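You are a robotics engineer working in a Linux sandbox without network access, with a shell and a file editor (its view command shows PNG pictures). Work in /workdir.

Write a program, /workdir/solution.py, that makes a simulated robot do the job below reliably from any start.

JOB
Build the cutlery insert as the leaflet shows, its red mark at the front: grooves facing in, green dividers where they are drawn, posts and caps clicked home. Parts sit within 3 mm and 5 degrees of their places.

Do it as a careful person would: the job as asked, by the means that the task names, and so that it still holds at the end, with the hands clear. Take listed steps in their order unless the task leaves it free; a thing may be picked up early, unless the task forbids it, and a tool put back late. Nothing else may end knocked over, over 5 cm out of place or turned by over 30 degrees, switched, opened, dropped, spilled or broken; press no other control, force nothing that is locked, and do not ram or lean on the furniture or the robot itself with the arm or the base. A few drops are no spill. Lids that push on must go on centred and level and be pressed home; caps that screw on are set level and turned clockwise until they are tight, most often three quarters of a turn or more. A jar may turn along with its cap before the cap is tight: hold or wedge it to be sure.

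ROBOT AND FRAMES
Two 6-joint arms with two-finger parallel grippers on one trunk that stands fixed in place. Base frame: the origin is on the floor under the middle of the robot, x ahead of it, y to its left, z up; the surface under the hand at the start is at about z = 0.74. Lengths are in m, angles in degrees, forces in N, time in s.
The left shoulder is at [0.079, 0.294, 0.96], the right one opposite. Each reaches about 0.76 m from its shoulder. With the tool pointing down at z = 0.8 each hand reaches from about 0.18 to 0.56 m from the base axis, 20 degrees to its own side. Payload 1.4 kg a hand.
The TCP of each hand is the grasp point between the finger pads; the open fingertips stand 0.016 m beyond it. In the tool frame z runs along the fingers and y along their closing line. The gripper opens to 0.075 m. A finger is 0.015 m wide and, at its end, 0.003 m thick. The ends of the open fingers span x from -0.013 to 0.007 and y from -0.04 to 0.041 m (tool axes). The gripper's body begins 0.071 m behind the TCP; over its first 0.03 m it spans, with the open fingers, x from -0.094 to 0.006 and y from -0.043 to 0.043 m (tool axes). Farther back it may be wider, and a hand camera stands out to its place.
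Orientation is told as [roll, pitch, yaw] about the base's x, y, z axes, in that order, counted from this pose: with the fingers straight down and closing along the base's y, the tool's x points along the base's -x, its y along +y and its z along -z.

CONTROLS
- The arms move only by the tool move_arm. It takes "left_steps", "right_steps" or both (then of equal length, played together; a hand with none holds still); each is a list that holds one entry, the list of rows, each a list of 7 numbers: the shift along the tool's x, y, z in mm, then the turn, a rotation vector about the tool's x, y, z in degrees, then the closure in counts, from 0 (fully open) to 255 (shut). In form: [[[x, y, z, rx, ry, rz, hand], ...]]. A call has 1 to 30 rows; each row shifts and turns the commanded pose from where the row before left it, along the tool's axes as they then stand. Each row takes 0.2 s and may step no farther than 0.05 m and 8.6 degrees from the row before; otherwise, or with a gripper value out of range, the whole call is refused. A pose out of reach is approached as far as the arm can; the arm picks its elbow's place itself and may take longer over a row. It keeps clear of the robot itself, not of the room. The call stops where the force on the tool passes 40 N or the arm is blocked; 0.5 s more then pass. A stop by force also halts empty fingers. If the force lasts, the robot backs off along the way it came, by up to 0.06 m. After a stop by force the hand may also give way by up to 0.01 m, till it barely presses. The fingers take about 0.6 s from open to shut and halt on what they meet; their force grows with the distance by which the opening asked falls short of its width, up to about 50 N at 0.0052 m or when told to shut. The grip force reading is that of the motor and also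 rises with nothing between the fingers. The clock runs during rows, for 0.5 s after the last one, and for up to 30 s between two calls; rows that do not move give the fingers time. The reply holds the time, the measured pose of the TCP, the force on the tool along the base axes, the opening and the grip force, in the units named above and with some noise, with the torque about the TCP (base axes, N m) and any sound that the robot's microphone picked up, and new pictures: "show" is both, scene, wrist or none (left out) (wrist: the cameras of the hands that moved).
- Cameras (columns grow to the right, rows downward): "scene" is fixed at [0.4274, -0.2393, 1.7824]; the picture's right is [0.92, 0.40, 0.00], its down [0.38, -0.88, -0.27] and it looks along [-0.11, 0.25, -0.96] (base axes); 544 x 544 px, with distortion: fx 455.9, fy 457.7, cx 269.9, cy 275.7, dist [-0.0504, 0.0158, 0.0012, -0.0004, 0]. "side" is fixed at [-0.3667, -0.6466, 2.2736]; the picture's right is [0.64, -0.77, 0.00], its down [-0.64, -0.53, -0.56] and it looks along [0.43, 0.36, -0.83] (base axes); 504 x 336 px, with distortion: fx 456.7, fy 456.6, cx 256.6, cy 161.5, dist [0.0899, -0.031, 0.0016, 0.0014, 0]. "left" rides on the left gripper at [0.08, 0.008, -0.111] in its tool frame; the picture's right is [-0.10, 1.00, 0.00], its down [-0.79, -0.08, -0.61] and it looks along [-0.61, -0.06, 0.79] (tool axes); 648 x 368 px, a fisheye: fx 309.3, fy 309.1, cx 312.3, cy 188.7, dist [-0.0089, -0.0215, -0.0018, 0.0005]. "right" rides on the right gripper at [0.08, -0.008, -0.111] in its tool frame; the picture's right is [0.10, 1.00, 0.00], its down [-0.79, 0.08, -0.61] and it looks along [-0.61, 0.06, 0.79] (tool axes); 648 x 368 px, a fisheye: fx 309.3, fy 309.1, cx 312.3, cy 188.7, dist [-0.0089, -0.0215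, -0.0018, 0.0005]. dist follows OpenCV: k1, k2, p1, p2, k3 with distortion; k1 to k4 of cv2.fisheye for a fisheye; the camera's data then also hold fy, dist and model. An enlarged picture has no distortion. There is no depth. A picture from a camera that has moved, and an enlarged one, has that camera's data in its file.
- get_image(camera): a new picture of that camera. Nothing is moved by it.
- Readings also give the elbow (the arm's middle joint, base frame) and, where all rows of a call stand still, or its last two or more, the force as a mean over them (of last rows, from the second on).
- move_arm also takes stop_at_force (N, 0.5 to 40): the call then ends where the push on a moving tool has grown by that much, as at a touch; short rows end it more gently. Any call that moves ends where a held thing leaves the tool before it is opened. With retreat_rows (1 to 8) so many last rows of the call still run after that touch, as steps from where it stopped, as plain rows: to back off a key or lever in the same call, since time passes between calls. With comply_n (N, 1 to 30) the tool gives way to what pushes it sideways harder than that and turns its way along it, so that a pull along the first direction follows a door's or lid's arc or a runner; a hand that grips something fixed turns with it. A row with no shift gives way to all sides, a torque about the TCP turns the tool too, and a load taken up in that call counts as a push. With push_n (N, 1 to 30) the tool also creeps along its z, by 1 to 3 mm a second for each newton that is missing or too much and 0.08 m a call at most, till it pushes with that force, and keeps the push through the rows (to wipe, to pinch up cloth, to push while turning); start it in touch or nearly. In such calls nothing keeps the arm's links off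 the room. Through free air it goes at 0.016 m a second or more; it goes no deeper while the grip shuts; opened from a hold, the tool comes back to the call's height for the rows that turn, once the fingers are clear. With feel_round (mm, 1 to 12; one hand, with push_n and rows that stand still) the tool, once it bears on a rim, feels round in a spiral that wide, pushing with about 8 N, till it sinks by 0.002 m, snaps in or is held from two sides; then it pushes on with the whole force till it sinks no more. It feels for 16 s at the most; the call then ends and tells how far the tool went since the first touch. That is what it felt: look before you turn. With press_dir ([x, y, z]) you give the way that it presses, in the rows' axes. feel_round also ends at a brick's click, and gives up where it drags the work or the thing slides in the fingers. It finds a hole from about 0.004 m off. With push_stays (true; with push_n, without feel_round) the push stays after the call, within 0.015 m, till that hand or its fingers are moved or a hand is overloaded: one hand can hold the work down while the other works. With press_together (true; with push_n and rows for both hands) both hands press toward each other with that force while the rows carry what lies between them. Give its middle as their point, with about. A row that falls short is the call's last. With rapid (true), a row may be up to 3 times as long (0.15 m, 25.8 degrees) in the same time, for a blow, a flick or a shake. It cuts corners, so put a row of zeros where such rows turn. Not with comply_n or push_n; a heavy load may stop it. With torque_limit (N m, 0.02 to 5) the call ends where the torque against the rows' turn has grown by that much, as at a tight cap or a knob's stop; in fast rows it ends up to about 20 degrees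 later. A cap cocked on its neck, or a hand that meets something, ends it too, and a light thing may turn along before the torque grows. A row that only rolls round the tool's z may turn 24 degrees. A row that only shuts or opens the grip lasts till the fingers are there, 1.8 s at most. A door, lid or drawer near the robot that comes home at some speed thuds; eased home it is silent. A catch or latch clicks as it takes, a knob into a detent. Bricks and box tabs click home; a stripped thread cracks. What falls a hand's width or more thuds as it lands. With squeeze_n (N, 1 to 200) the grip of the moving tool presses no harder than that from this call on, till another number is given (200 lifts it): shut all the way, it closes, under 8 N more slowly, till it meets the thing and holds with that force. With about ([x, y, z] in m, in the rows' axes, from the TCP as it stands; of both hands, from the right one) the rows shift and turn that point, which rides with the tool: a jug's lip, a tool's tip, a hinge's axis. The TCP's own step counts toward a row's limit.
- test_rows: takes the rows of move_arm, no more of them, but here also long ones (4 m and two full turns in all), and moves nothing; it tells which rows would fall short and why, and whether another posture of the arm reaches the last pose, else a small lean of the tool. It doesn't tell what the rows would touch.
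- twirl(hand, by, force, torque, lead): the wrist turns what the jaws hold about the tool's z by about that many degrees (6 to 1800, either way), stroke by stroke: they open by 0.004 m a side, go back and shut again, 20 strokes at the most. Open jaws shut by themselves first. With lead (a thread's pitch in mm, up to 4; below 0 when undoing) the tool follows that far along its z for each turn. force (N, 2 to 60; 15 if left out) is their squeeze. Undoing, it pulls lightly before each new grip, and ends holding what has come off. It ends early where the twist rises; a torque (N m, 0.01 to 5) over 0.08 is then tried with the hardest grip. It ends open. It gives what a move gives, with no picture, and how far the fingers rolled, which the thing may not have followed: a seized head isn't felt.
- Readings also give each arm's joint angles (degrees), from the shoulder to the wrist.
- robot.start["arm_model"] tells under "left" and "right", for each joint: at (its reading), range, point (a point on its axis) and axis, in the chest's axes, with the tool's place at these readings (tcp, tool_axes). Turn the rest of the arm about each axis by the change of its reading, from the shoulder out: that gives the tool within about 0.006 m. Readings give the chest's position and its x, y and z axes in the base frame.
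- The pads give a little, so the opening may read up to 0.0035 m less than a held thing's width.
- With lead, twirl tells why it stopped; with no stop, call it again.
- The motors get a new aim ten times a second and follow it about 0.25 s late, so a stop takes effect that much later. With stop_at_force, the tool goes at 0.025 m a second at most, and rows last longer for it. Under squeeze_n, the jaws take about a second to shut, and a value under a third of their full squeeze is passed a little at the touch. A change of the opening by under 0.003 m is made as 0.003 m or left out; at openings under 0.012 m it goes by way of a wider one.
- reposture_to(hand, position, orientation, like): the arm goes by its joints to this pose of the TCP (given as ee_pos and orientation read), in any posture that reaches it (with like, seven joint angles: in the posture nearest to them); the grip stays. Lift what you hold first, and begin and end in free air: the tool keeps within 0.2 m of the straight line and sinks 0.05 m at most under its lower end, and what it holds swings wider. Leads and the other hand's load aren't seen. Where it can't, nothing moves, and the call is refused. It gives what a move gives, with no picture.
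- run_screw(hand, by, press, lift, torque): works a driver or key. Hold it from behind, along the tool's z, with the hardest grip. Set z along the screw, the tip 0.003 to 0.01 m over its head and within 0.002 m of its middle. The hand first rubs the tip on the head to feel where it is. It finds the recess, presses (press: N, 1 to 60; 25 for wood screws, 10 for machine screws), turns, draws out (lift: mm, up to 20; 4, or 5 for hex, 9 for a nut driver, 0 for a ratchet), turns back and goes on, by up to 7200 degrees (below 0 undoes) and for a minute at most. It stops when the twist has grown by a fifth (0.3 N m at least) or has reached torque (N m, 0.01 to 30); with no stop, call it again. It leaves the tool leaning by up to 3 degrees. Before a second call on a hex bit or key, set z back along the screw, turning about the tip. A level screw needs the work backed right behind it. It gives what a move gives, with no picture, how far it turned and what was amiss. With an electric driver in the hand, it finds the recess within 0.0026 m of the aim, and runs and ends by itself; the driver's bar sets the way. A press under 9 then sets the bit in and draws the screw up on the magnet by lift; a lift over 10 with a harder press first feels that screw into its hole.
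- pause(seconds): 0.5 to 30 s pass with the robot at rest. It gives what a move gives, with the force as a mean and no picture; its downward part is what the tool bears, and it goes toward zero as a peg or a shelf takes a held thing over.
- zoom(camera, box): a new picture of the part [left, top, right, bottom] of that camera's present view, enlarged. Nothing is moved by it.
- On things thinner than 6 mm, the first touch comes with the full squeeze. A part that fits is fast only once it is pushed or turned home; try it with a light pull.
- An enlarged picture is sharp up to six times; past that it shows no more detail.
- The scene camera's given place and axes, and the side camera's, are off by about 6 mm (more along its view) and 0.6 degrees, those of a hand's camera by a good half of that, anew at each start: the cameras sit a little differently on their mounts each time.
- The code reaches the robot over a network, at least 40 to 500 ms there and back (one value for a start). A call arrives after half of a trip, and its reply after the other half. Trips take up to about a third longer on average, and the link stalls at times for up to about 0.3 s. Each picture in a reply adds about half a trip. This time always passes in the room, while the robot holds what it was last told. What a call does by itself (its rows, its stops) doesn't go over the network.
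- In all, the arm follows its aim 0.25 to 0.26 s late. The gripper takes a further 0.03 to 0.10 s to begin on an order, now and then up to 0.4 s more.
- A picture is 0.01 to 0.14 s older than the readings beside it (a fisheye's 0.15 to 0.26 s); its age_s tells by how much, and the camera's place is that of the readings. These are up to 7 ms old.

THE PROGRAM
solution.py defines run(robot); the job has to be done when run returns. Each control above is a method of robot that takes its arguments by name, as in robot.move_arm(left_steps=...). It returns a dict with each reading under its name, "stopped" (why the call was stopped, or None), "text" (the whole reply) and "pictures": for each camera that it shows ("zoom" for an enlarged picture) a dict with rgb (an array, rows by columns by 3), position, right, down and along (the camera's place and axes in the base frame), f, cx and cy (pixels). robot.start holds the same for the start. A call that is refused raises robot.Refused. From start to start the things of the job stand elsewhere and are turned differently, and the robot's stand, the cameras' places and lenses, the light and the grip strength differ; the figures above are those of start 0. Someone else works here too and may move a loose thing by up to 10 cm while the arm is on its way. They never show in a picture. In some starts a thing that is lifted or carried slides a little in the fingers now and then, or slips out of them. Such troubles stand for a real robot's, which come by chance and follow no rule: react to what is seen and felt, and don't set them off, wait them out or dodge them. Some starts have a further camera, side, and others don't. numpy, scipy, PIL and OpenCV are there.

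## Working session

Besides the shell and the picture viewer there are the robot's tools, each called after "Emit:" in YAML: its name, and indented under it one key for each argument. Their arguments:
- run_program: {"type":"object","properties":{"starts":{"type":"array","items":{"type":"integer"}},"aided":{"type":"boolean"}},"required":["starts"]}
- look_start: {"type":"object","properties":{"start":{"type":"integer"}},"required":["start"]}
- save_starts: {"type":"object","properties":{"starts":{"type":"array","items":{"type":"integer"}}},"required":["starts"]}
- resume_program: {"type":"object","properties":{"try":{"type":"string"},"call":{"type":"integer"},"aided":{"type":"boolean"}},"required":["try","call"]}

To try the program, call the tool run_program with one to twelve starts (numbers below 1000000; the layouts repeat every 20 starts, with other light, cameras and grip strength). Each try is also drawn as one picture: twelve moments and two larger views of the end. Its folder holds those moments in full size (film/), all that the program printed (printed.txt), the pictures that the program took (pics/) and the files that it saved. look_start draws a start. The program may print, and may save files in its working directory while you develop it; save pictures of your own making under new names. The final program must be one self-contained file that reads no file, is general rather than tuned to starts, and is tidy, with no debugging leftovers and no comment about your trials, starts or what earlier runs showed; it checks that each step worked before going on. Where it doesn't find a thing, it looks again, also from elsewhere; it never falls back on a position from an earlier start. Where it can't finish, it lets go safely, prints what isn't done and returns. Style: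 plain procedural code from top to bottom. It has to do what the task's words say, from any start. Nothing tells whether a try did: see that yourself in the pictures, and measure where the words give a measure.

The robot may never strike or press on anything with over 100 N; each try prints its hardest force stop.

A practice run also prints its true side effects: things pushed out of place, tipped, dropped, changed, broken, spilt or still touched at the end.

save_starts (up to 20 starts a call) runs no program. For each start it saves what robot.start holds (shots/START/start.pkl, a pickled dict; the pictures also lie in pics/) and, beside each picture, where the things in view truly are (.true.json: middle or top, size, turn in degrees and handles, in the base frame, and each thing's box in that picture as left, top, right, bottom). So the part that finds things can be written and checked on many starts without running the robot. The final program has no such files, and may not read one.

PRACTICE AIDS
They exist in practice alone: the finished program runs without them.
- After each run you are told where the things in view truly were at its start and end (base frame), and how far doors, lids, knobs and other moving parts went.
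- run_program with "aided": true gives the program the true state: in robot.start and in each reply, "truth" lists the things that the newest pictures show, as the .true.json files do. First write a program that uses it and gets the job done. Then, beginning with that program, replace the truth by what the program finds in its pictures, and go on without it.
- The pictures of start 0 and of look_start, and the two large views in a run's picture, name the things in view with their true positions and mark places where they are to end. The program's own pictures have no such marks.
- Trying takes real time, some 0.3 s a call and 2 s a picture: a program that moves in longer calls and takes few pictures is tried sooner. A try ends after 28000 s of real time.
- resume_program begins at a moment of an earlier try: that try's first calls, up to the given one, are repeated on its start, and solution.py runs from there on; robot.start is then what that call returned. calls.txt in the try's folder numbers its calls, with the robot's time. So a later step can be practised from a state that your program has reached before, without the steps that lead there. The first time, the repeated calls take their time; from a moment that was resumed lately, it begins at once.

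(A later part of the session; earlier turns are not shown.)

```bash
cd /workdir; cat > dev/kin.py <<'E'
import numpy as np
from scipy.spatial.transform import Rotation as Rot
DOWN=np.diag([-1.,1,-1])
SIDE={'left':1.,'right':-1.}
LIM=np.array([[-148,173],[-88,118],[2,175],[-88,88],[2,178],[-118,118.]])
def rot(axis,deg):
    return Rot.from_rotvec(np.multiply.outer(np.radians(deg),np.eye(3)['xyz'.index(axis)])).as_matrix()
def fk(hand,q,frames=False):
    s=SIDE[hand]
    R=rot('z',-s*q[0]); p=np.array([.06,.3*s,.96]); out=[(p,R[:,2]*-s)]
    p=p+R@[.02,0,0]; R=R@rot('y',q[1]); out.append((p,R[:,1]))
    p=p+R@[0,0,.264]; R=R@rot('y',q[2]-90); out.append((p,R[:,1]))
    p=p+R@[.245,0,.06]; R=R@rot('y',q[3]-90); out.append((p,R[:,1]))
    p=p+R@[0,0,-.074]; R=R@rot('x',s*(q[4]-90)); out.append((p,R[:,0]*s))
    R=R@rot('z',s*q[5]); out.append((p,R[:,2]*s))
    p=p+R@[-.044,0,-.1663]
    T=np.eye(4);T[:3,:3]=R@DOWN;T[:3,3]=p
    return (T,out) if frames else T
def ik(hand,P,R):
    """vectorised; returns q (n,6), spare reach (m), joint margin (deg), wrist centre, joint4"""
    s=SIDE[hand]
    P=np.atleast_2d(P);R=R.reshape(-1,3,3)
    W=P-R@np.array([.044,0,.1663])
    d=W-[.06,.3*s,.96]
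    az=np.arctan2(d[:,1],d[:,0]);r=np.hypot(d[:,0],d[:,1])-.02
    u=np.c_[np.cos(az),np.sin(az),0*az];n=np.c_[-np.sin(az),np.cos(az),0*az]
    z=R[:,:,2]
    zu=(z*u).sum(1);zn=(z*n).sum(1);zz=z[:,2]
    lean=np.arctan2(zu,-zz)
    q5=90+s*np.degrees(np.arcsin(np.clip(zn,-1,1)))
    a5=u*np.cos(lean)[:,None]+np.array([0,0,1.])*np.sin(lean)[:,None]
    q6=s*np.degrees(np.arctan2(-(R[:,:,1]*a5).sum(1),-(R[:,:,0]*a5).sum(1)))
    r4=r-.074*np.sin(lean);h4=d[:,2]+.074*np.cos(lean)
    L1=.264;L2=np.hypot(.245,.06);D=np.hypot(r4,h4)
    bend=np.arccos(np.clip((D*D-L1*L1-L2*L2)/(2*L1*L2),-1,1))
    q2=np.degrees(np.arctan2(r4,h4)-np.arctan2(L2*np.sin(bend),L1+L2*np.cos(bend)))
    q3=np.degrees(bend+np.arctan2(.06,.245))
    q4=180-np.degrees(lean)-q2-q3
    q=np.c_[-s*np.degrees(az),q2,q3,q4,q5,q6]
    return q,L1+L2-D,np.minimum(q-LIM[:,0],LIM[:,1]-q).min(1),W
if __name__=='__main__':
    rng=np.random.default_rng(0)
    for h in SIDE:
        for i in range(4):
            q=np.array([0,30,70,30,90,0])+rng.uniform(-40,40,6)
            T=fk(h,q);print(np.round(ik(h,T[:3,3],T[:3,:3])[0][0]-q,4))
    print(fk('left',[17.0, 14.48, 90.85, 74.22, 89.86, 16.93]))
    print(fk('right',[43.15, 14.75, 90.25, 74.1, 90.53, 42.98]))
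E
python3 dev/kin.py
```

```text
[-0. -0.  0. -0. -0. -0.]
[-0. -0. -0.  0.  0.  0.]
[ 0. -0.  0. -0.  0. -0.]
[-0. -0.  0. -0.  0.  0.]
[ 0. -0.  0. -0.  0.  0.]
[ 0.  0. -0.  0.  0.  0.]
[-0. -0.  0. -0.  0. -0.]
[ 0. -0.  0. -0.  0.  0.]
[[-0.99997613  0.00124704  0.0067963   0.34106771]
 [ 0.00121557  0.99998853 -0.00463294  0.20024572]
 [-0.006802   -0.00462457 -0.99996617  0.96811518]
 [ 0.          0.          0.          1.        ]]
[[-0.99983754 -0.00292946  0.01778528  0.26742445]
 [-0.00285886  0.99998794  0.00399338 -0.06655028]
 [-0.01779677  0.00394188 -0.99983385  0.96879871]
 [ 0.          0.          0.          1.        ]]
```

```bash
cd /workdir; sed '/^if __name__/,$d' dev/kin.py > dev/kinlib.py; cat > dev/base.py <<'E'
import pickle, cv2, time
np.set_printoptions(precision=4,suppress=True,linewidth=150)
LOG=[]
def pose_of(r,hand):
    T=np.eye(4);T[:3,:3]=Rot.from_euler('xyz',r[hand+'_orientation'],degrees=True).as_matrix()@DOWN;T[:3,3]=r[hand+'_ee_pos'];return T
def mk(p,yaw=0,pitch=0,roll=0):
    T=np.eye(4);T[:3,:3]=rot('z',yaw)@rot('y',-pitch)@rot('x',roll)@DOWN;T[:3,3]=p;return T
CMD={};GRIP={'left':0,'right':0};LAST={}
def call(robot,name,tag='',**k):
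    r=getattr(robot,name)(**k)
    e={a:b for a,b in r.items() if a not in('pictures',)}
    e['pics']={c:{a:b for a,b in p.items() if a!='rgb'} for c,p in r.get('pictures',{}).items()}
    e['call']=name;e['args']=k;e['tag']=tag;e['cmd']={h:T.copy() for h,T in CMD.items()};e['n']=len(LOG)+1
    LOG.append(e)
    if 'left_ee_pos' in r: LAST.update(r)
    return r
def dump(): pickle.dump(LOG,open('log.pkl','wb'))
def begin(robot):
    LOG.clear();LAST.update(robot.start)
    for h in SIDE: CMD[h]=pose_of(robot.start,h);GRIP[h]=0
def rows_to(hand,T,n):
    A=CMD[hand];rv=Rot.from_matrix(A[:3,:3].T@T[:3,:3]).as_rotvec();R=A[:3,:3];rows=[]
    for i in range(n):
        rows.append([float(v) for v in np.r_[R.T@(T[:3,3]-A[:3,3])*1000/n,np.degrees(rv)/n]]+[GRIP[hand]])
        R=R@Rot.from_rotvec(rv/n).as_matrix()
    return rows
def need(hand,T,step,turn):
    A=CMD[hand]
    return int(max(1,np.ceil(np.linalg.norm(T[:3,3]-A[:3,3])/step),np.ceil(np.degrees(Rot.from_matrix(A[:3,:3].T@T[:3,:3]).magnitude())/turn)))
def go(robot,goals,step=.04,turn=8,still=0,tag='',**k):
    n=max(need(h,T,step,turn) for h,T in goals.items())
    rows={h:rows_to(h,T,n)+[[0,0,0,0,0,0,GRIP[h]]]*still for h,T in goals.items()}
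    for h,T in goals.items(): CMD[h]=T.copy()
    for i in range(0,n+still,30):
        r=call(robot,'move_arm',tag,**{h+'_steps':[v[i:i+30]] for h,v in rows.items()},**k)
        if r['stopped']: print('STOPPED',r['stopped']);break
    return r
def proj(c,P):
    P=np.atleast_2d(P)-c['position']
    x=P@c['right'];y=P@c['down'];z=P@c['along']
    a=x/z;b=y/z;r2=a*a+b*b
    if 'dist' not in c: return np.c_[c['f']*a+c['cx'],c.get('fy',c['f'])*b+c['cy']]
    k=c['dist']
    if c['model']=='fisheye':
        r=np.hypot(x,y)+1e-12;t=np.arctan2(r,z);t2=t*t
        s=t*(1+t2*(k[0]+t2*(k[1]+t2*(k[2]+t2*k[3]))))/r
        return np.c_[c['f']*x*s+c['cx'],c['fy']*y*s+c['cy']]
    s=1+k[0]*r2+k[1]*r2*r2+k[4]*r2**3
    return np.c_[c['f']*(a*s+2*k[2]*a*b+k[3]*(r2+2*a*a))+c['cx'],c['fy']*(b*s+k[2]*(r2+2*b*b)+2*k[3]*a*b)+c['cy']]
def zoom_at(robot,cam,P,h,tag=''):
    c=robot.start['pictures'][cam];H,W=c['rgb'].shape[:2]
    u,v=proj(c,np.array(P))[0];u=int(np.clip(u,h,W-h));v=int(np.clip(v,h,H-h))
    return call(robot,'zoom',tag,camera=cam,box=[u-h,v-h,u+h,v+h])
def kit_truth(robot):
    t=[t for t in robot.start['truth'] if t['name']=='pale long divider'];g=[t for t in robot.start['truth'] if t['name']=='green cross divider']
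    return np.array([t[0]['centre'][0],g[0]['centre'][1]+.212,.752])
E
cat > dev/e2.py <<'E'
def run(robot):
    begin(robot)
    K=kit_truth(robot);print(K)
    r=go(robot,{'left':mk([.12,.6,1.05],80),'right':mk([.12,-.6,1.05],-80)})
    print(r['text'])
    call(robot,'get_image','all',camera='scene')
    zoom_at(robot,'scene',K+[.27,0,.08],120,'leaf')
    zoom_at(robot,'scene',K+[.25,-.11,.05],45,'above')
    for P in ([-.1,.2,.03],[.08,.2,.03],[-.06,.32,.03],[.1,.32,.03],[-.06,-.21,.03],[.07,-.21,.03],[-.06,-.32,.03],[.06,-.32,.03],[.14,.11,0],[.14,-.11,0],[-.11,-.08,0],[-.11,.08,0]):
        zoom_at(robot,'scene',K+P,45,'kit')
    dump()
E
cat dev/kinlib.py dev/base.py dev/e2.py > solution.py
```

```text
(no output)
```

Emit:
run_program:
  starts: [0,1,4,5,10,17]
  aided: true

```text
start 0: the program ran to its end; ended at 13 s after 16 calls; force stops 0; side effects: none; picture: runs/003_start0/film.png
truly, at the start (base frame, m): long dark wall middle [0.42, 0.362, 0.777], turned 0.0 degrees; short dark wall middle [0.39, 0.28, 0.777], turned 0.0 degrees; long dark wall middle [0.42, 0.321, 0.777], turned 0.0 degrees; short dark wall middle [0.39, 0.239, 0.777], turned 0.0 degrees; pale long divider middle [0.39, -0.28, 0.777], turned 0.0 degrees; pale long divider middle [0.39, -0.321, 0.777], turned 0.0 degrees; pale long divider middle [0.39, -0.362, 0.777], turned 0.0 degrees; green cross divider middle [0.28, -0.212, 0.777], turned -90.0 degrees; green cross divider middle [0.325, -0.212, 0.777], turned -90.0 degrees; green cross divider middle [0.37, -0.212, 0.777], turned -90.0 degrees; green cross divider middle [0.415, -0.212, 0.777], turned -90.0 degrees; green cross divider middle [0.46, -0.212, 0.777], turned -90.0 degrees; slotted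 corner post middle [0.285, 0.192, 0.786], turned -90.0 degrees; black post cap middle [0.55, 0.128, 0.758], turned -60.0 degrees; slotted corner post middle [0.347, 0.192, 0.786], turned -90.0 degrees; black post cap middle [0.555, 0.017, 0.758], turned -69.0 degrees
truly, at the end (base frame, m): long dark wall middle [0.42, 0.362, 0.777], turned 0.0 degrees; short dark wall middle [0.39, 0.28, 0.777], turned 0.0 degrees; long dark wall middle [0.42, 0.321, 0.777], turned 0.0 degrees; short dark wall middle [0.39, 0.239, 0.777], turned 0.0 degrees; pale long divider middle [0.39, -0.28, 0.777], turned 0.0 degrees; pale long divider middle [0.39, -0.321, 0.777], turned 0.0 degrees; pale long divider middle [0.39, -0.362, 0.777], turned 0.0 degrees; green cross divider middle [0.28, -0.212, 0.777], turned -90.0 degrees; green cross divider middle [0.325, -0.212, 0.777], turned -90.0 degrees; green cross divider middle [0.37, -0.212, 0.777], turned -90.0 degrees; green cross divider middle [0.415, -0.212, 0.777], turned -90.0 degrees; green cross divider middle [0.46, -0.212, 0.777], turned -90.0 degrees; slotted corner post middle [0.285, 0.192, 0.786], turned -90.0 degrees; black post cap middle [0.55, 0.128, 0.758], turned -60.0 degrees; slotted corner post middle [0.347, 0.192, 0.786], turned -90.0 degrees; black post cap middle [0.555, 0.017, 0.758], turned -69.0 degrees
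[0.39  0.    0.752]
time_s: 3.2
left_ee_pos: [0.1619, 0.5201, 1.0335]
left_orientation: [0.2, -0.8, 64.8]
left_contact_force: [-2.0, -3.7, -3.6]
left_moment: [0.09, -0.05, 0.0]
left_grip_width: 0.0749
left_finger_force: 0.0
left_joint angles: [-65.0, 3.5, 0.0, 88.6, 87.1, 90.2, -0.2]
left_elbow: [0.0748, 0.333, 1.2241]
left hand out of reach, approached as far as the arm can: row 12 (row 12: joint 4 at its end (1 is at the shoulder); short by 0.023 m and 4.0 degrees)
right_ee_pos: [0.1409, -0.5238, 1.0347]
right_orientation: [-0.1, -1.0, -68.6]
right_contact_force: [0.1, 5.2, -3.1]
right_moment: [-0.12, 0.01, -0.04]
right_grip_width: 0.0749
right_finger_force: 0.1
right_joint angles: [-69.8, 2.4, 0.0, 89.5, 87.1, 90.1, -1.2]
right_elbow: [0.071, -0.3291, 1.2239]
left joints allow a turn about the tool's z of: [110.0, -110.0]
right joints allow a turn about the tool's z of: [0.0, 0.0]
chest position: [0.0001, -0.0001, 0.9599]
chest axes: [[1.0, 0.0, 0.0], [0.0, 1.0, 0.0], [0.0, 0.0, 1.0]]

start 1: the program ran to its end; ended at 10 s after 16 calls; force stops 0; side effects: none; picture: runs/003_start1/film.png
truly, at the start (base frame, m): long dark wall middle [0.47, 0.362, 0.777], turned 0.0 degrees; short dark wall middle [0.44, 0.28, 0.777], turned 0.0 degrees; long dark wall middle [0.47, 0.321, 0.777], turned 0.0 degrees; short dark wall middle [0.44, 0.239, 0.777], turned 0.0 degrees; pale long divider middle [0.44, -0.28, 0.777], turned 0.0 degrees; pale long divider middle [0.44, -0.321, 0.777], turned 0.0 degrees; pale long divider middle [0.44, -0.362, 0.777], turned 0.0 degrees; green cross divider middle [0.33, -0.212, 0.777], turned -90.0 degrees; green cross divider middle [0.375, -0.212, 0.777], turned -90.0 degrees; green cross divider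 middle [0.42, -0.212, 0.777], turned -90.0 degrees; green cross divider middle [0.465, -0.212, 0.777], turned -90.0 degrees; green cross divider middle [0.51, -0.212, 0.777], turned -90.0 degrees; slotted corner post middle [0.335, 0.192, 0.786], turned -90.0 degrees; black post cap middle [0.616, 0.126, 0.758], turned 135.0 degrees; slotted corner post middle [0.397, 0.192, 0.786], turned -90.0 degrees; black post cap middle [0.61, 0.035, 0.758], turned -90.0 degrees
truly, at the end (base frame, m): long dark wall middle [0.47, 0.362, 0.777], turned 0.0 degrees; short dark wall middle [0.44, 0.28, 0.777], turned 0.0 degrees; long dark wall middle [0.47, 0.321, 0.777], turned 0.0 degrees; short dark wall middle [0.44, 0.239, 0.777], turned 0.0 degrees; pale long divider middle [0.44, -0.28, 0.777], turned 0.0 degrees; pale long divider middle [0.44, -0.321, 0.777], turned 0.0 degrees; pale long divider middle [0.44, -0.362, 0.777], turned 0.0 degrees; green cross divider middle [0.33, -0.212, 0.777], turned -90.0 degrees; green cross divider middle [0.375, -0.212, 0.777], turned -90.0 degrees; green cross divider middle [0.42, -0.212, 0.777], turned -90.0 degrees; green cross divider middle [0.465, -0.212, 0.777], turned -90.0 degrees; green cross divider middle [0.51, -0.212, 0.777], turned -90.0 degrees; slotted corner post middle [0.335, 0.192, 0.786], turned -90.0 degrees; black post cap middle [0.616, 0.126, 0.758], turned 135.0 degrees; slotted corner post middle [0.397, 0.192, 0.786], turned -90.0 degrees; black post cap middle [0.61, 0.035, 0.758], turned -90.0 degrees
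[0.44  0.    0.752]
time_s: 2.9
left_ee_pos: [0.1523, 0.5203, 1.0341]
left_orientation: [0.2, -1.0, 66.3]
left_contact_force: [-0.6, -2.0, -0.9]
left_moment: [0.04, -0.01, 0.02]
left_grip_width: 0.0749
left_finger_force: 0.0
left_joint angles: [-67.0, 2.6, 0.0, 89.5, 86.9, 90.2, -0.7]
left_elbow: [0.072, 0.3287, 1.224]
left hand out of reach, approached as far as the arm can: row 11 (row 11: joint 4 at its end (1 is at the shoulder); short by 0.011 m and 2.0 degrees)
right_ee_pos: [0.1511, -0.5173, 1.033]
right_orientation: [-0.6, -0.6, -66.2]
right_contact_force: [-0.7, 3.6, -1.4]
right_moment: [-0.06, 0.0, -0.02]
right_grip_width: 0.0749
right_finger_force: 0.0
right_joint angles: [-66.7, 2.1, 0.0, 90.2, 87.0, 90.6, -0.5]
right_elbow: [0.072, -0.327, 1.2242]
right hand out of reach, approached as far as the arm can: row 11 (row 11: joint 4 at its end (1 is at the shoulder); short by 0.01 m and 2.0 degrees)
left joints allow a turn about the tool's z of: [100.0, -100.0]
right joints allow a turn about the tool's z of: [100.0, -100.0]
chest position: [-0.0, -0.0, 0.96]
chest axes: [[1.0, 0.0, 0.0], [0.0, 1.0, 0.0], [0.0, 0.0, 1.0]]

start 4: the program ran to its end; ended at 12 s after 16 calls; force stops 0; side effects: none; picture: runs/003_start4/film.png
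truly, at the start (base frame, m): long dark wall middle [0.47, 0.362, 0.777], turned 0.0 degrees; short dark wall middle [0.44, 0.28, 0.777], turned 0.0 degrees; long dark wall middle [0.47, 0.321, 0.777], turned 0.0 degrees; short dark wall middle [0.44, 0.239, 0.777], turned 0.0 degrees; pale long divider middle [0.44, -0.28, 0.777], turned 0.0 degrees; pale long divider middle [0.44, -0.321, 0.777], turned 0.0 degrees; pale long divider middle [0.44, -0.362, 0.777], turned 0.0 degrees; green cross divider middle [0.33, -0.212, 0.777], turned -90.0 degrees; green cross divider middle [0.375, -0.212, 0.777], turned -90.0 degrees; green cross divider middle [0.42, -0.212, 0.777], turned -90.0 degrees; green cross divider middle [0.465, -0.212, 0.777], turned -90.0 degrees; green cross divider middle [0.51, -0.212, 0.777], turned -90.0 degrees; slotted corner post middle [0.335, 0.192, 0.786], turned -90.0 degrees; black post cap middle [0.613, 0.151, 0.758], turned -23.0 degrees; slotted corner post middle [0.397, 0.192, 0.786], turned -90.0 degrees; black post cap middle [0.61, 0.035, 0.758], turned -90.0 degrees
truly, at the end (base frame, m): long dark wall middle [0.47, 0.362, 0.777], turned 0.0 degrees; short dark wall middle [0.44, 0.28, 0.777], turned 0.0 degrees; long dark wall middle [0.47, 0.321, 0.777], turned 0.0 degrees; short dark wall middle [0.44, 0.239, 0.777], turned 0.0 degrees; pale long divider middle [0.44, -0.28, 0.777], turned 0.0 degrees; pale long divider middle [0.44, -0.321, 0.777], turned 0.0 degrees; pale long divider middle [0.44, -0.362, 0.777], turned 0.0 degrees; green cross divider middle [0.33, -0.212, 0.777], turned -90.0 degrees; green cross divider middle [0.375, -0.212, 0.777], turned -90.0 degrees; green cross divider middle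 [0.42, -0.212, 0.777], turned -90.0 degrees; green cross divider middle [0.465, -0.212, 0.777], turned -90.0 degrees; green cross divider middle [0.51, -0.212, 0.777], turned -90.0 degrees; slotted corner post middle [0.335, 0.192, 0.786], turned -90.0 degrees; black post cap middle [0.613, 0.151, 0.758], turned -23.0 degrees; slotted corner post middle [0.397, 0.192, 0.786], turned -90.0 degrees; black post cap middle [0.61, 0.035, 0.758], turned -90.0 degrees
[0.44  0.    0.752]
time_s: 3.0
left_ee_pos: [0.1508, 0.5225, 1.0337]
left_orientation: [0.5, -1.1, 66.4]
left_contact_force: [-1.9, -3.9, -3.1]
left_moment: [0.07, -0.06, 0.01]
left_grip_width: 0.0751
left_finger_force: 0.0
left_joint angles: [-67.3, 2.7, 0.0, 89.3, 86.9, 90.5, -0.9]
left_elbow: [0.073, 0.33, 1.2242]
left hand out of reach, approached as far as the arm can: row 11 (row 11: joint 4 at its end (1 is at the shoulder); short by 0.009 m and 1.0 degrees)
right_ee_pos: [0.1548, -0.5624, 1.0293]
right_orientation: [-0.9, -0.8, -60.8]
right_contact_force: [-0.6, 2.6, -1.3]
right_moment: [-0.02, 0.02, -0.01]
right_grip_width: 0.0751
right_finger_force: 0.1
right_joint angles: [-68.5, 11.3, 0.0, 80.7, 87.1, 90.8, -7.7]
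right_elbow: [0.086, -0.3668, 1.219]
right hand out of reach, approached as far as the arm can: row 11 (row 11: joint 4 at its end (1 is at the shoulder); short by 0.02 m and 6.0 degrees)
left joints allow a turn about the tool's z of: [100.0, -110.0]
right joints allow a turn about the tool's z of: [130.0, -110.0]
chest position: [-0.0002, 0.0002, 0.96]
chest axes: [[1.0, 0.0, 0.0], [0.0, 1.0, 0.0], [0.0, 0.0, 1.0]]

start 5: the program ran to its end; ended at 5 s after 16 calls; force stops 0; side effects: none; picture: runs/003_start5/film.png
truly, at the start (base frame, m): long dark wall middle [0.47, 0.412, 0.777], turned 0.0 degrees; short dark wall middle [0.44, 0.33, 0.777], turned 0.0 degrees; long dark wall middle [0.47, 0.371, 0.777], turned 0.0 degrees; short dark wall middle [0.44, 0.289, 0.777], turned 0.0 degrees; pale long divider middle [0.44, -0.23, 0.777], turned 0.0 degrees; pale long divider middle [0.44, -0.271, 0.777], turned 0.0 degrees; pale long divider middle [0.44, -0.312, 0.777], turned 0.0 degrees; green cross divider middle [0.33, -0.162, 0.777], turned -90.0 degrees; green cross divider middle [0.375, -0.162, 0.777], turned -90.0 degrees; green cross divider middle [0.42, -0.162, 0.777], turned -90.0 degrees; green cross divider middle [0.465, -0.162, 0.777], turned -90.0 degrees; green cross divider middle [0.51, -0.162, 0.777], turned -90.0 degrees; slotted corner post middle [0.335, 0.242, 0.786], turned -90.0 degrees; black post cap middle [0.61, 0.155, 0.758], turned -90.0 degrees; slotted corner post middle [0.397, 0.242, 0.786], turned -90.0 degrees; black post cap middle [0.61, 0.085, 0.758], turned -90.0 degrees
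truly, at the end (base frame, m): long dark wall middle [0.47, 0.412, 0.777], turned 0.0 degrees; short dark wall middle [0.44, 0.33, 0.777], turned 0.0 degrees; long dark wall middle [0.47, 0.371, 0.777], turned 0.0 degrees; short dark wall middle [0.44, 0.289, 0.777], turned 0.0 degrees; pale long divider middle [0.44, -0.23, 0.777], turned 0.0 degrees; pale long divider middle [0.44, -0.271, 0.777], turned 0.0 degrees; pale long divider middle [0.44, -0.312, 0.777], turned 0.0 degrees; green cross divider middle [0.33, -0.162, 0.777], turned -90.0 degrees; green cross divider middle [0.375, -0.162, 0.777], turned -90.0 degrees; green cross divider middle [0.42, -0.162, 0.777], turned -90.0 degrees; green cross divider middle [0.465, -0.162, 0.777], turned -90.0 degrees; green cross divider middle [0.51, -0.162, 0.777], turned -90.0 degrees; slotted corner post middle [0.335, 0.242, 0.786], turned -90.0 degrees; black post cap middle [0.61, 0.155, 0.758], turned -90.0 degrees; slotted corner post middle [0.397, 0.242, 0.786], turned -90.0 degrees; black post cap middle [0.61, 0.085, 0.758], turned -90.0 degrees
[0.44  0.05  0.752]
time_s: 2.5
left_ee_pos: [0.1599, 0.5426, 1.0323]
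left_orientation: [0.5, -1.1, 65.0]
left_contact_force: [-0.2, -4.9, -3.1]
left_moment: [0.09, 0.04, -0.02]
left_grip_width: 0.0749
left_finger_force: 0.2
left_joint angles: [-67.0, 7.5, 0.0, 84.4, 87.0, 90.4, -2.1]
left_elbow: [0.0812, 0.3501, 1.2222]
right_ee_pos: [0.1597, -0.5584, 1.0295]
right_orientation: [-0.8, -1.0, -61.3]
right_contact_force: [-0.7, 2.1, -1.8]
right_moment: [-0.02, 0.04, 0.01]
right_grip_width: 0.0749
right_finger_force: 0.1
right_joint angles: [-67.5, 10.7, 0.0, 81.4, 86.9, 90.7, -6.2]
right_elbow: [0.086, -0.3641, 1.219]
right hand out of reach, approached as far as the arm can: row 9 (row 9: joint 4 at its end (1 is at the shoulder); short by 0.013 m and 4.0 degrees)
left joints allow a turn about the tool's z of: [120.0, -120.0]
right joints allow a turn about the tool's z of: [130.0, -110.0]
chest position: [-0.0001, -0.0001, 0.9602]
chest axes: [[1.0, 0.0, 0.0], [0.0, 1.0, 0.0], [0.0, 0.0, 1.0]]

start 10: the program ran to its end; ended at 3 s after 16 calls; force stops 0; side effects: none; picture: runs/003_start10/film.png
truly, at the start (base frame, m): long dark wall middle [0.57, 0.412, 0.777], turned 0.0 degrees; short dark wall middle [0.54, 0.33, 0.777], turned 0.0 degrees; long dark wall middle [0.57, 0.371, 0.777], turned 0.0 degrees; short dark wall middle [0.54, 0.289, 0.777], turned 0.0 degrees; pale long divider middle [0.54, -0.23, 0.777], turned 0.0 degrees; pale long divider middle [0.54, -0.271, 0.777], turned 0.0 degrees; pale long divider middle [0.54, -0.312, 0.777], turned 0.0 degrees; green cross divider middle [0.43, -0.162, 0.777], turned -90.0 degrees; green cross divider middle [0.475, -0.162, 0.777], turned -90.0 degrees; green cross divider middle [0.52, -0.162, 0.777], turned -90.0 degrees; green cross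 divider middle [0.565, -0.162, 0.777], turned -90.0 degrees; green cross divider middle [0.61, -0.162, 0.777], turned -90.0 degrees; slotted corner post middle [0.435, 0.242, 0.786], turned -90.0 degrees; black post cap middle [0.71, 0.155, 0.758], turned -90.0 degrees; slotted corner post middle [0.497, 0.242, 0.786], turned -90.0 degrees; black post cap middle [0.71, 0.085, 0.758], turned -90.0 degrees
truly, at the end (base frame, m): long dark wall middle [0.57, 0.412, 0.777], turned 0.0 degrees; short dark wall middle [0.54, 0.33, 0.777], turned 0.0 degrees; long dark wall middle [0.57, 0.371, 0.777], turned 0.0 degrees; short dark wall middle [0.54, 0.289, 0.777], turned 0.0 degrees; pale long divider middle [0.54, -0.23, 0.777], turned 0.0 degrees; pale long divider middle [0.54, -0.271, 0.777], turned 0.0 degrees; pale long divider middle [0.54, -0.312, 0.777], turned 0.0 degrees; green cross divider middle [0.43, -0.162, 0.777], turned -90.0 degrees; green cross divider middle [0.475, -0.162, 0.777], turned -90.0 degrees; green cross divider middle [0.52, -0.162, 0.777], turned -90.0 degrees; green cross divider middle [0.565, -0.162, 0.777], turned -90.0 degrees; green cross divider middle [0.61, -0.162, 0.777], turned -90.0 degrees; slotted corner post middle [0.435, 0.242, 0.786], turned -90.0 degrees; black post cap middle [0.71, 0.155, 0.758], turned -90.0 degrees; slotted corner post middle [0.497, 0.242, 0.786], turned -90.0 degrees; black post cap middle [0.71, 0.085, 0.758], turned -90.0 degrees
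[0.54  0.05  0.752]
time_s: 1.8
left_ee_pos: [0.1712, 0.5467, 1.0326]
left_orientation: [1.2, -0.7, 39.6]
left_contact_force: [-1.6, -2.7, -1.9]
left_moment: [0.05, 0.03, 0.01]
left_grip_width: 0.075
left_finger_force: 0.1
left_joint angles: [-61.7, 8.6, 0.0, 83.2, 87.1, 90.9, -22.1]
left_elbow: [0.0879, 0.3521, 1.2211]
left hand out of reach, approached as far as the arm can: row 6 (row 6: joint 4 at its end (1 is at the shoulder); short by 0.015 m and 8.0 degrees)
right_ee_pos: [0.1849, -0.5302, 1.016]
right_orientation: [-1.0, -0.1, -47.5]
right_contact_force: [-2.2, 3.1, -4.0]
right_moment: [-0.06, 0.0, 0.0]
right_grip_width: 0.075
right_finger_force: 0.0
right_joint angles: [-59.0, 7.3, 0.0, 88.6, 83.8, 91.0, -11.5]
right_elbow: [0.0881, -0.3459, 1.2219]
left joints allow a turn about the tool's z of: [100.0, -150.0]
right joints allow a turn about the tool's z of: [130.0, -110.0]
chest position: [0.0001, 0.0, 0.9599]
chest axes: [[1.0, 0.0, 0.0], [0.0, 1.0, 0.0], [0.0, 0.0, 1.0]]

start 17: the program ran to its end; ended at 4 s after 16 calls; force stops 0; side effects: none; picture: runs/003_start17/film.png
truly, at the start (base frame, m): long dark wall middle [0.42, 0.412, 0.777], turned 0.0 degrees; short dark wall middle [0.39, 0.33, 0.777], turned 0.0 degrees; long dark wall middle [0.42, 0.371, 0.777], turned 0.0 degrees; short dark wall middle [0.39, 0.289, 0.777], turned 0.0 degrees; pale long divider middle [0.39, -0.23, 0.777], turned 0.0 degrees; pale long divider middle [0.39, -0.271, 0.777], turned 0.0 degrees; pale long divider middle [0.39, -0.312, 0.777], turned 0.0 degrees; green cross divider middle [0.28, -0.162, 0.777], turned -90.0 degrees; green cross divider middle [0.325, -0.162, 0.777], turned -90.0 degrees; green cross divider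 middle [0.37, -0.162, 0.777], turned -90.0 degrees; green cross divider middle [0.415, -0.162, 0.777], turned -90.0 degrees; green cross divider middle [0.46, -0.162, 0.777], turned -90.0 degrees; slotted corner post middle [0.285, 0.242, 0.786], turned -90.0 degrees; black post cap middle [0.548, 0.173, 0.758], turned 91.0 degrees; slotted corner post middle [0.347, 0.242, 0.786], turned -90.0 degrees; black post cap middle [0.56, 0.085, 0.758], turned -90.0 degrees
truly, at the end (base frame, m): long dark wall middle [0.42, 0.412, 0.777], turned 0.0 degrees; short dark wall middle [0.39, 0.33, 0.777], turned 0.0 degrees; long dark wall middle [0.42, 0.371, 0.777], turned 0.0 degrees; short dark wall middle [0.39, 0.289, 0.777], turned 0.0 degrees; pale long divider middle [0.39, -0.23, 0.777], turned 0.0 degrees; pale long divider middle [0.39, -0.271, 0.777], turned 0.0 degrees; pale long divider middle [0.39, -0.312, 0.777], turned 0.0 degrees; green cross divider middle [0.28, -0.162, 0.777], turned -90.0 degrees; green cross divider middle [0.325, -0.162, 0.777], turned -90.0 degrees; green cross divider middle [0.37, -0.162, 0.777], turned -90.0 degrees; green cross divider middle [0.415, -0.162, 0.777], turned -90.0 degrees; green cross divider middle [0.46, -0.162, 0.777], turned -90.0 degrees; slotted corner post middle [0.285, 0.242, 0.786], turned -90.0 degrees; black post cap middle [0.548, 0.173, 0.758], turned 91.0 degrees; slotted corner post middle [0.347, 0.242, 0.786], turned -90.0 degrees; black post cap middle [0.56, 0.085, 0.758], turned -90.0 degrees
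[0.39  0.05  0.752]
time_s: 3.2
left_ee_pos: [0.1652, 0.5335, 1.0332]
left_orientation: [-0.2, -2.5, 64.4]
left_contact_force: [-0.1, -2.0, -2.2]
left_moment: [0.15, -0.03, 0.0]
left_grip_width: 0.075
left_finger_force: 0.1
left_joint angles: [-65.7, 4.9, 0.0, 86.9, 85.7, 89.8, -1.3]
left_elbow: [0.0781, 0.339, 1.223]
left hand out of reach, approached as far as the arm can: row 13 (row 13: joint 4 at its end (1 is at the shoulder); short by 0.03 m and 5.0 degrees)
right_ee_pos: [0.1426, -0.5162, 1.0346]
right_orientation: [-0.1, -1.0, -68.4]
right_contact_force: [-0.1, 2.7, -1.8]
right_moment: [-0.05, 0.02, -0.04]
right_grip_width: 0.075
right_finger_force: 0.2
right_joint angles: [-68.9, 0.9, 0.0, 91.1, 87.0, 90.1, -0.5]
right_elbow: [0.069, -0.3219, 1.2241]
right hand out of reach, approached as far as the arm can: row 13 (row 13: joint 4 at its end (1 is at the shoulder); short by 0.011 m and 1.0 degrees)
left joints allow a turn about the tool's z of: [120.0, -120.0]
right joints allow a turn about the tool's z of: [90.0, -90.0]
chest position: [0.0001, 0.0, 0.9602]
chest axes: [[1.0, 0.0, 0.0], [0.0, 1.0, 0.0], [0.0, 0.0, 1.0]]
```

```bash
cd /workdir; ls runs; ls runs/003*
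```

```text
002_start8
003_start0
003_start1
003_start10
003_start17
003_start4
003_start5
runs/003_start0:
calls.txt
film
film.png
log.pkl
pics
printed.txt
solution.py

runs/003_start1:
calls.txt
film
film.png
log.pkl
pics
printed.txt
solution.py

runs/003_start10:
calls.txt
film
film.png
log.pkl
pics
printed.txt
solution.py

runs/003_start17:
calls.txt
film
film.png
log.pkl
pics
printed.txt
solution.py

runs/003_start4:
calls.txt
film
film.png
log.pkl
pics
printed.txt
solution.py

runs/003_start5:
calls.txt
film
film.png
log.pkl
pics
printed.txt
solution.py
```

```bash
cd /workdir; cat > dev/mos.py <<'E'
import cv2,sys,numpy as np
def mosaic(fs,out,cols=3,w=540):
    ims=[]
    for f in fs:
        im=cv2.imread(f) if isinstance(f,str) else f
        im=cv2.resize(im,(w,int(round(im.shape[0]*w/im.shape[1]))),interpolation=cv2.INTER_AREA if im.shape[1]>w else cv2.INTER_CUBIC)
        if isinstance(f,str): cv2.putText(im,f.replace('runs/','').replace('pics/','').replace('.png',''),(3,14),0,.45,(0,0,255),1)
        ims.append(im)
    h=max(i.shape[0] for i in ims)
    ims=[np.pad(i,((0,h-i.shape[0]),(0,0),(0,0))) for i in ims]
    while len(ims)%cols: ims.append(np.zeros_like(ims[0]))
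    cv2.imwrite(out,np.vstack([np.hstack(ims[i:i+cols]) for i in range(0,len(ims),cols)]))
if __name__=='__main__': mosaic(sys.argv[4:],sys.argv[1],int(sys.argv[2]),int(sys.argv[3]))
E
ls runs/003_start0/pics | tr '\n' ' '; python3 dev/mos.py v/a.png 4 400 runs/003_start*/pics/003_zoom.png runs/003_start*/pics/006_zoom.png
```

```text
000_left.json 000_left.png 000_right.json 000_right.png 000_scene.json 000_scene.png 000_side.json 000_side.png 002_scene.json 002_scene.png 003_zoom.json 003_zoom.png 004_zoom.json 004_zoom.png 005_zoom.json 005_zoom.png 006_zoom.json 006_zoom.png 007_zoom.json 007_zoom.png 008_zoom.json 008_zoom.png 009_zoom.json 009_zoom.png 010_zoom.json 010_zoom.png 011_zoom.json 011_zoom.png 013_zoom.json 013_zoom.png 014_zoom.json 014_zoom.png 015_zoom.json 015_zoom.png 016_zoom.json 016_zoom.png 017_zoom.json 017_zoom.png 
```

View /workdir/v/a.png

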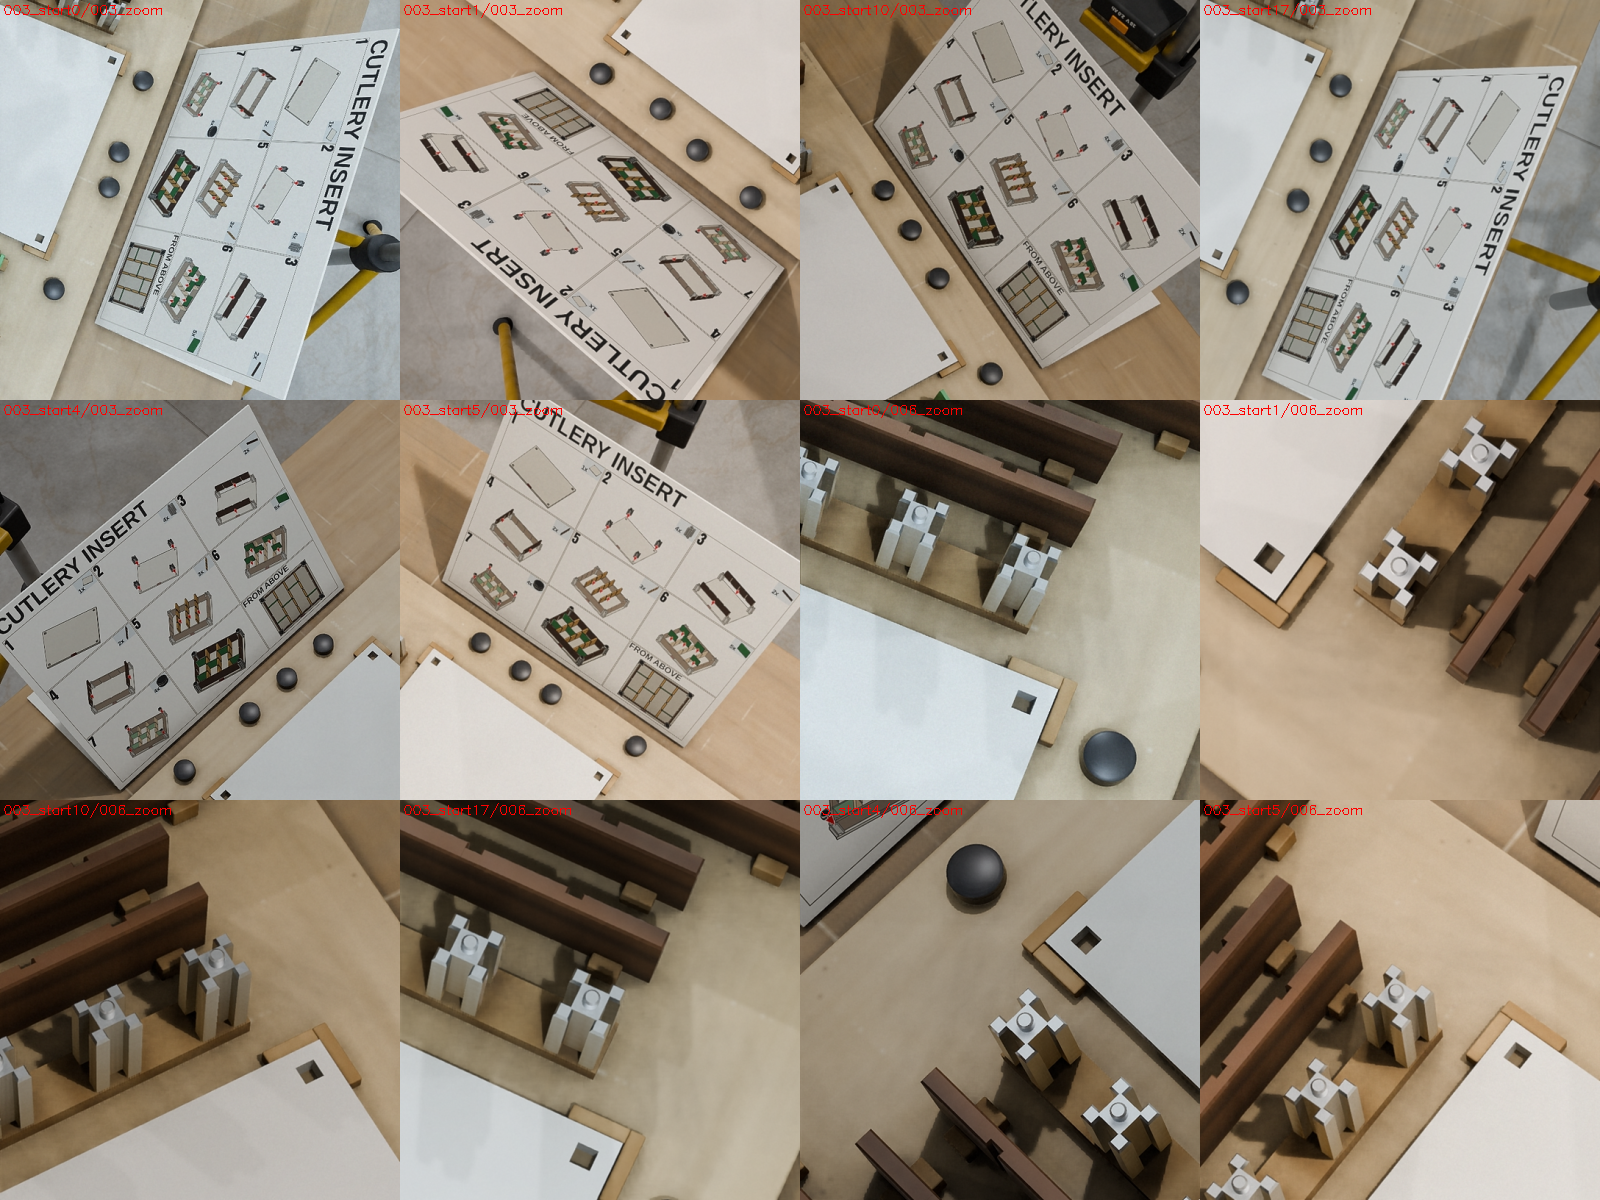

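```bash
cd /workdir; python3 dev/mos.py v/a.png 3 400 runs/003_start*/pics/004_zoom.png
```

```text
(no output)
```

View /workdir/v/a.png

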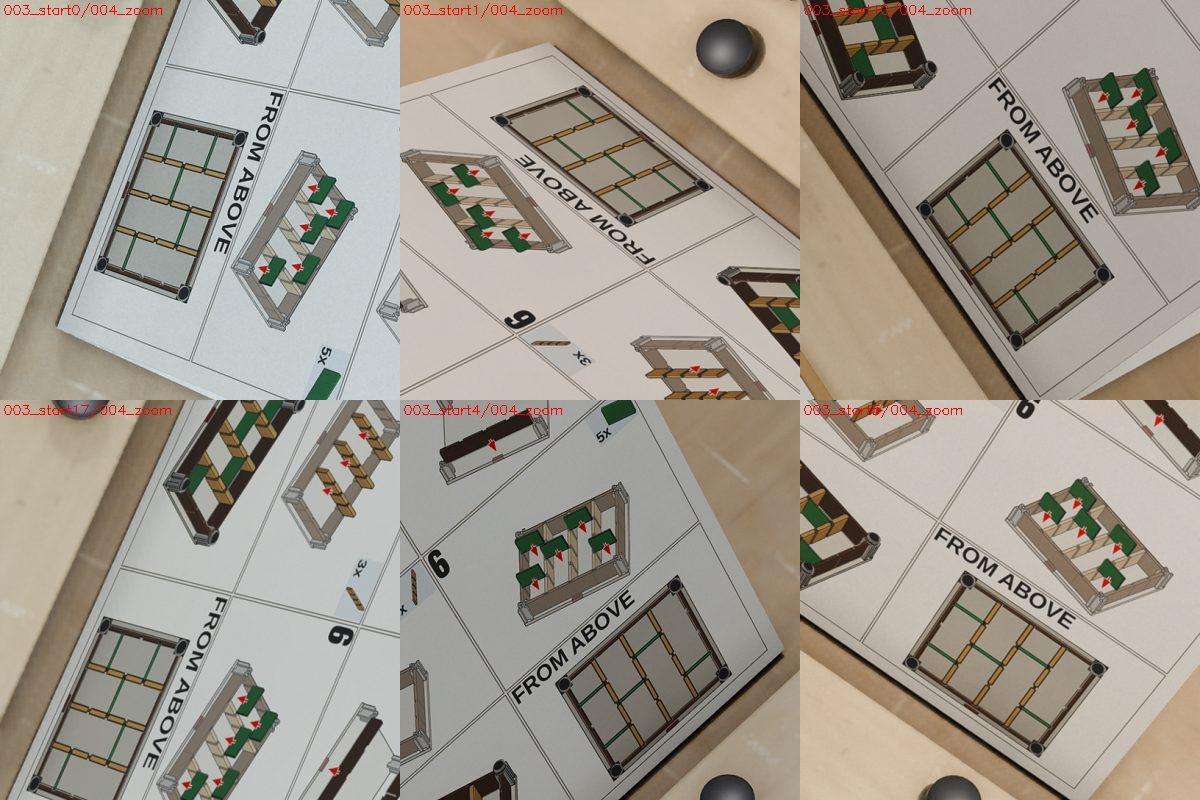

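```bash
cd /workdir; cat >> dev/base.py <<'E'
def goq(robot,goals,tag='',still=0,**k):
    """joint-space path to tool poses"""
    paths={}
    for h,T in goals.items():
        A=CMD[h];qa=ik(h,A[:3,3],A[:3,:3])[0][0];qb,sp,mg,_=ik(h,T[:3,3],T[:3,:3]);paths[h]=(qa,qb[0])
        if sp[0]<0 or mg[0]<0: print('UNREACH',tag,h,qb,sp,mg)
    n=1
    while True:
        ok=True;rows={}
        for h,(qa,qb) in paths.items():
            Ts=[CMD[h]]+[fk(h,qa+(qb-qa)*(i+1)/n) for i in range(n)];rows[h]=[]
            for A,B in zip(Ts,Ts[1:]):
                d=np.linalg.inv(A)@B;rv=np.degrees(Rot.from_matrix(d[:3,:3]).as_rotvec())
                ok&=np.linalg.norm(d[:3,3])<.045 and np.linalg.norm(rv)<8
                rows[h].append([float(v) for v in np.r_[d[:3,3]*1000,rv]]+[GRIP[h]])
            rows[h]+=[[0,0,0,0,0,0,GRIP[h]]]*still
        if ok: break
        n+=1
    for h,(qa,qb) in paths.items(): CMD[h]=fk(h,qb)
    for i in range(0,n+still,30):
        r=call(robot,'move_arm',tag,**{h+'_steps':[v[i:i+30]] for h,v in rows.items()},**k)
        if r['stopped'] or 'out of reach' in r['text']: print('STOPPED',tag,r['stopped'],[l for l in r['text'].split('\n') if 'reach' in l]);break
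    return r
def grip(robot,hand,v,n=4,tag='',**k):
    GRIP[hand]=v
    return call(robot,'move_arm',tag,**{hand+'_steps':[[[0,0,0,0,0,0,v]]*n]},**k)
def cam_now(hand):
    c=dict(START['pictures'][hand]);T0=pose_of(START,hand);D=pose_of(LAST,hand)@np.linalg.inv(T0)
    c['position']=D[:3,:3]@c['position']+D[:3,3]
    for k in('right','down','along'): c[k]=D[:3,:3]@c[k]
    return c
START={}
def wz(robot,hand,P,h,tag=''):
    START.update(robot.start)
    u,v=proj(cam_now(hand),np.array(P))[0];w=int(h*648/368);u=int(np.clip(u,w,648-w));v=int(np.clip(v,h,368-h))
    return call(robot,'zoom',tag,camera=hand,box=[u-w,v-h,u+w,v+h])
E
cat > dev/e3.py <<'E'
def run(robot):
    begin(robot)
    K=kit_truth(robot)
    goq(robot,{'right':fk('right',[-70,0,95,70,90,0])})
    for roll in (0,90,-90):
        T=mk([.55,.15,1.05],-17,90);T[:3,:3]=T[:3,:3]@rot('z',roll)
        goq(robot,{'left':T},'prof')
        zoom_at(robot,'scene',[.42,.19,1.05],100,'prof')
        zoom_at(robot,'side',[.42,.19,1.05],60,'prof')
    grip(robot,'left',255)
    zoom_at(robot,'scene',[.5,.16,1.05],45,'prof')
    call(robot,'get_image','closed',camera='left')
    grip(robot,'left',0)
    goq(robot,{'left':mk(K+[-.043,.192,.11])},'post',show='wrist')
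    wz(robot,'left',K+[-.043,.192,.05],40,'post')
    r=call(robot,'zoom','full',camera='left',box=[0,0,648,368]);print(LOG[-1]['pics'],r['text'],r['pictures']['zoom']['rgb'].shape)
    r=call(robot,'zoom','half',camera='left',box=[150,20,474,204]);print(LOG[-1]['pics'],r['text'],r['pictures']['zoom']['rgb'].shape)
    r=call(robot,'zoom','sq',camera='left',box=[200,20,400,220]);print(LOG[-1]['pics'],r['text'],r['pictures']['zoom']['rgb'].shape)
    goq(robot,{'left':mk(K+[-.1,.138,.06])},'hole',show='wrist')
    wz(robot,'left',K+[-.108,.138,.008],40,'hole')
    goq(robot,{'left':mk(K+[-.05,.26,.11])},'wall',show='wrist')
    wz(robot,'left',K+[-.05,.26,.05],60,'wall')
    goq(robot,{'right':mk(K+[-.05,-.23,.11])},'green',show='wrist')
    wz(robot,'right',K+[-.065,-.212,.05],50,'green')
    wz(robot,'right',K+[-.065,-.28,.05],50,'pale')
    dump()
E
cat dev/kinlib.py dev/base.py dev/e3.py > solution.py
```

```text
(no output)
```

Emit:
run_program:
  starts: [19]
  aided: true

```text
start 19: the program ran to its end; ended at 34 s after 26 calls; force stops 0; side effects: none; picture: runs/004_start19/film.png
truly, at the start (base frame, m): long dark wall middle [0.52, 0.412, 0.777], turned 0.0 degrees; short dark wall middle [0.49, 0.33, 0.777], turned 0.0 degrees; long dark wall middle [0.52, 0.371, 0.777], turned 0.0 degrees; short dark wall middle [0.49, 0.289, 0.777], turned 0.0 degrees; pale long divider middle [0.49, -0.23, 0.777], turned 0.0 degrees; pale long divider middle [0.49, -0.271, 0.777], turned 0.0 degrees; pale long divider middle [0.49, -0.312, 0.777], turned 0.0 degrees; green cross divider middle [0.38, -0.162, 0.777], turned -90.0 degrees; green cross divider middle [0.425, -0.162, 0.777], turned -90.0 degrees; green cross divider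 middle [0.47, -0.162, 0.777], turned -90.0 degrees; green cross divider middle [0.515, -0.162, 0.777], turned -90.0 degrees; green cross divider middle [0.56, -0.162, 0.777], turned -90.0 degrees; slotted corner post middle [0.385, 0.242, 0.786], turned -90.0 degrees; black post cap middle [0.651, 0.141, 0.758], turned -36.0 degrees; slotted corner post middle [0.447, 0.242, 0.786], turned -90.0 degrees; black post cap middle [0.66, 0.085, 0.758], turned -90.0 degrees
truly, at the end (base frame, m): long dark wall middle [0.52, 0.412, 0.777], turned 0.0 degrees; short dark wall middle [0.49, 0.33, 0.777], turned 0.0 degrees; long dark wall middle [0.52, 0.371, 0.777], turned 0.0 degrees; short dark wall middle [0.49, 0.289, 0.777], turned 0.0 degrees; pale long divider middle [0.49, -0.23, 0.777], turned 0.0 degrees; pale long divider middle [0.49, -0.271, 0.777], turned 0.0 degrees; pale long divider middle [0.49, -0.312, 0.777], turned 0.0 degrees; green cross divider middle [0.38, -0.162, 0.777], turned -90.0 degrees; green cross divider middle [0.425, -0.162, 0.777], turned -90.0 degrees; green cross divider middle [0.47, -0.162, 0.777], turned -90.0 degrees; green cross divider middle [0.515, -0.162, 0.777], turned -90.0 degrees; green cross divider middle [0.56, -0.162, 0.777], turned -90.0 degrees; slotted corner post middle [0.379, 0.242, 0.789], turned -90.0 degrees; black post cap middle [0.651, 0.141, 0.758], turned -36.0 degrees; slotted corner post middle [0.447, 0.242, 0.786], turned -90.0 degrees; black post cap middle [0.66, 0.085, 0.758], turned -90.0 degrees
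{'zoom': {'position': array([0.3654, 0.2477, 0.975 ]), 'right': array([ 0.0953,  0.9953, -0.0166]), 'down': array([ 0.7797, -0.0643,  0.6228]), 'along': array([ 0.6188, -0.0723, -0.7822]), 'f': 151.1, 'cx': 323.8, 'cy': 323.8, 'age_s': 0.237}} 0.49 times; it has an f, cx and cy of its own (648, 648, 3)
{'zoom': {'position': array([0.3654, 0.2477, 0.9751]), 'right': array([ 0.0953,  0.9953, -0.0166]), 'down': array([ 0.7797, -0.0643,  0.6228]), 'along': array([ 0.6188, -0.0723, -0.7821]), 'f': 486.2, 'cx': 324.6, 'cy': 479.4, 'age_s': 0.246}} 1.57 times; it has an f, cx and cy of its own (648, 648, 3)
{'zoom': {'position': array([0.3654, 0.2478, 0.9751]), 'right': array([ 0.0952,  0.9954, -0.0166]), 'down': array([ 0.7796, -0.0642,  0.6228]), 'along': array([ 0.6188, -0.0722, -0.7821]), 'f': 853.7, 'cx': 367.5, 'cy': 554.8, 'age_s': 0.255}} 2.76 times; it has an f, cx and cy of its own (648, 648, 3)
```

```bash
cd /workdir; d=$(ls -d runs/* | tail -1); ls $d/pics/*.png | tr '\n' ' '; python3 dev/mos.py v/a.png 3 540 $(ls $d/pics/*.png | tail -n +5 | head -8)
```

```text
runs/004_start19/pics/000_left.png runs/004_start19/pics/000_right.png runs/004_start19/pics/000_scene.png runs/004_start19/pics/000_side.png runs/004_start19/pics/004_zoom.png runs/004_start19/pics/005_zoom.png runs/004_start19/pics/007_zoom.png runs/004_start19/pics/008_zoom.png runs/004_start19/pics/011_zoom.png runs/004_start19/pics/012_zoom.png runs/004_start19/pics/014_zoom.png runs/004_start19/pics/015_left.png runs/004_start19/pics/018_left.png runs/004_start19/pics/019_zoom.png runs/004_start19/pics/020_zoom.png runs/004_start19/pics/021_zoom.png runs/004_start19/pics/022_zoom.png runs/004_start19/pics/024_left.png runs/004_start19/pics/025_zoom.png runs/004_start19/pics/026_left.png runs/004_start19/pics/027_zoom.png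 runs/004_start19/pics/028_right.png runs/004_start19/pics/030_zoom.png runs/004_start19/pics/031_zoom.png 
```

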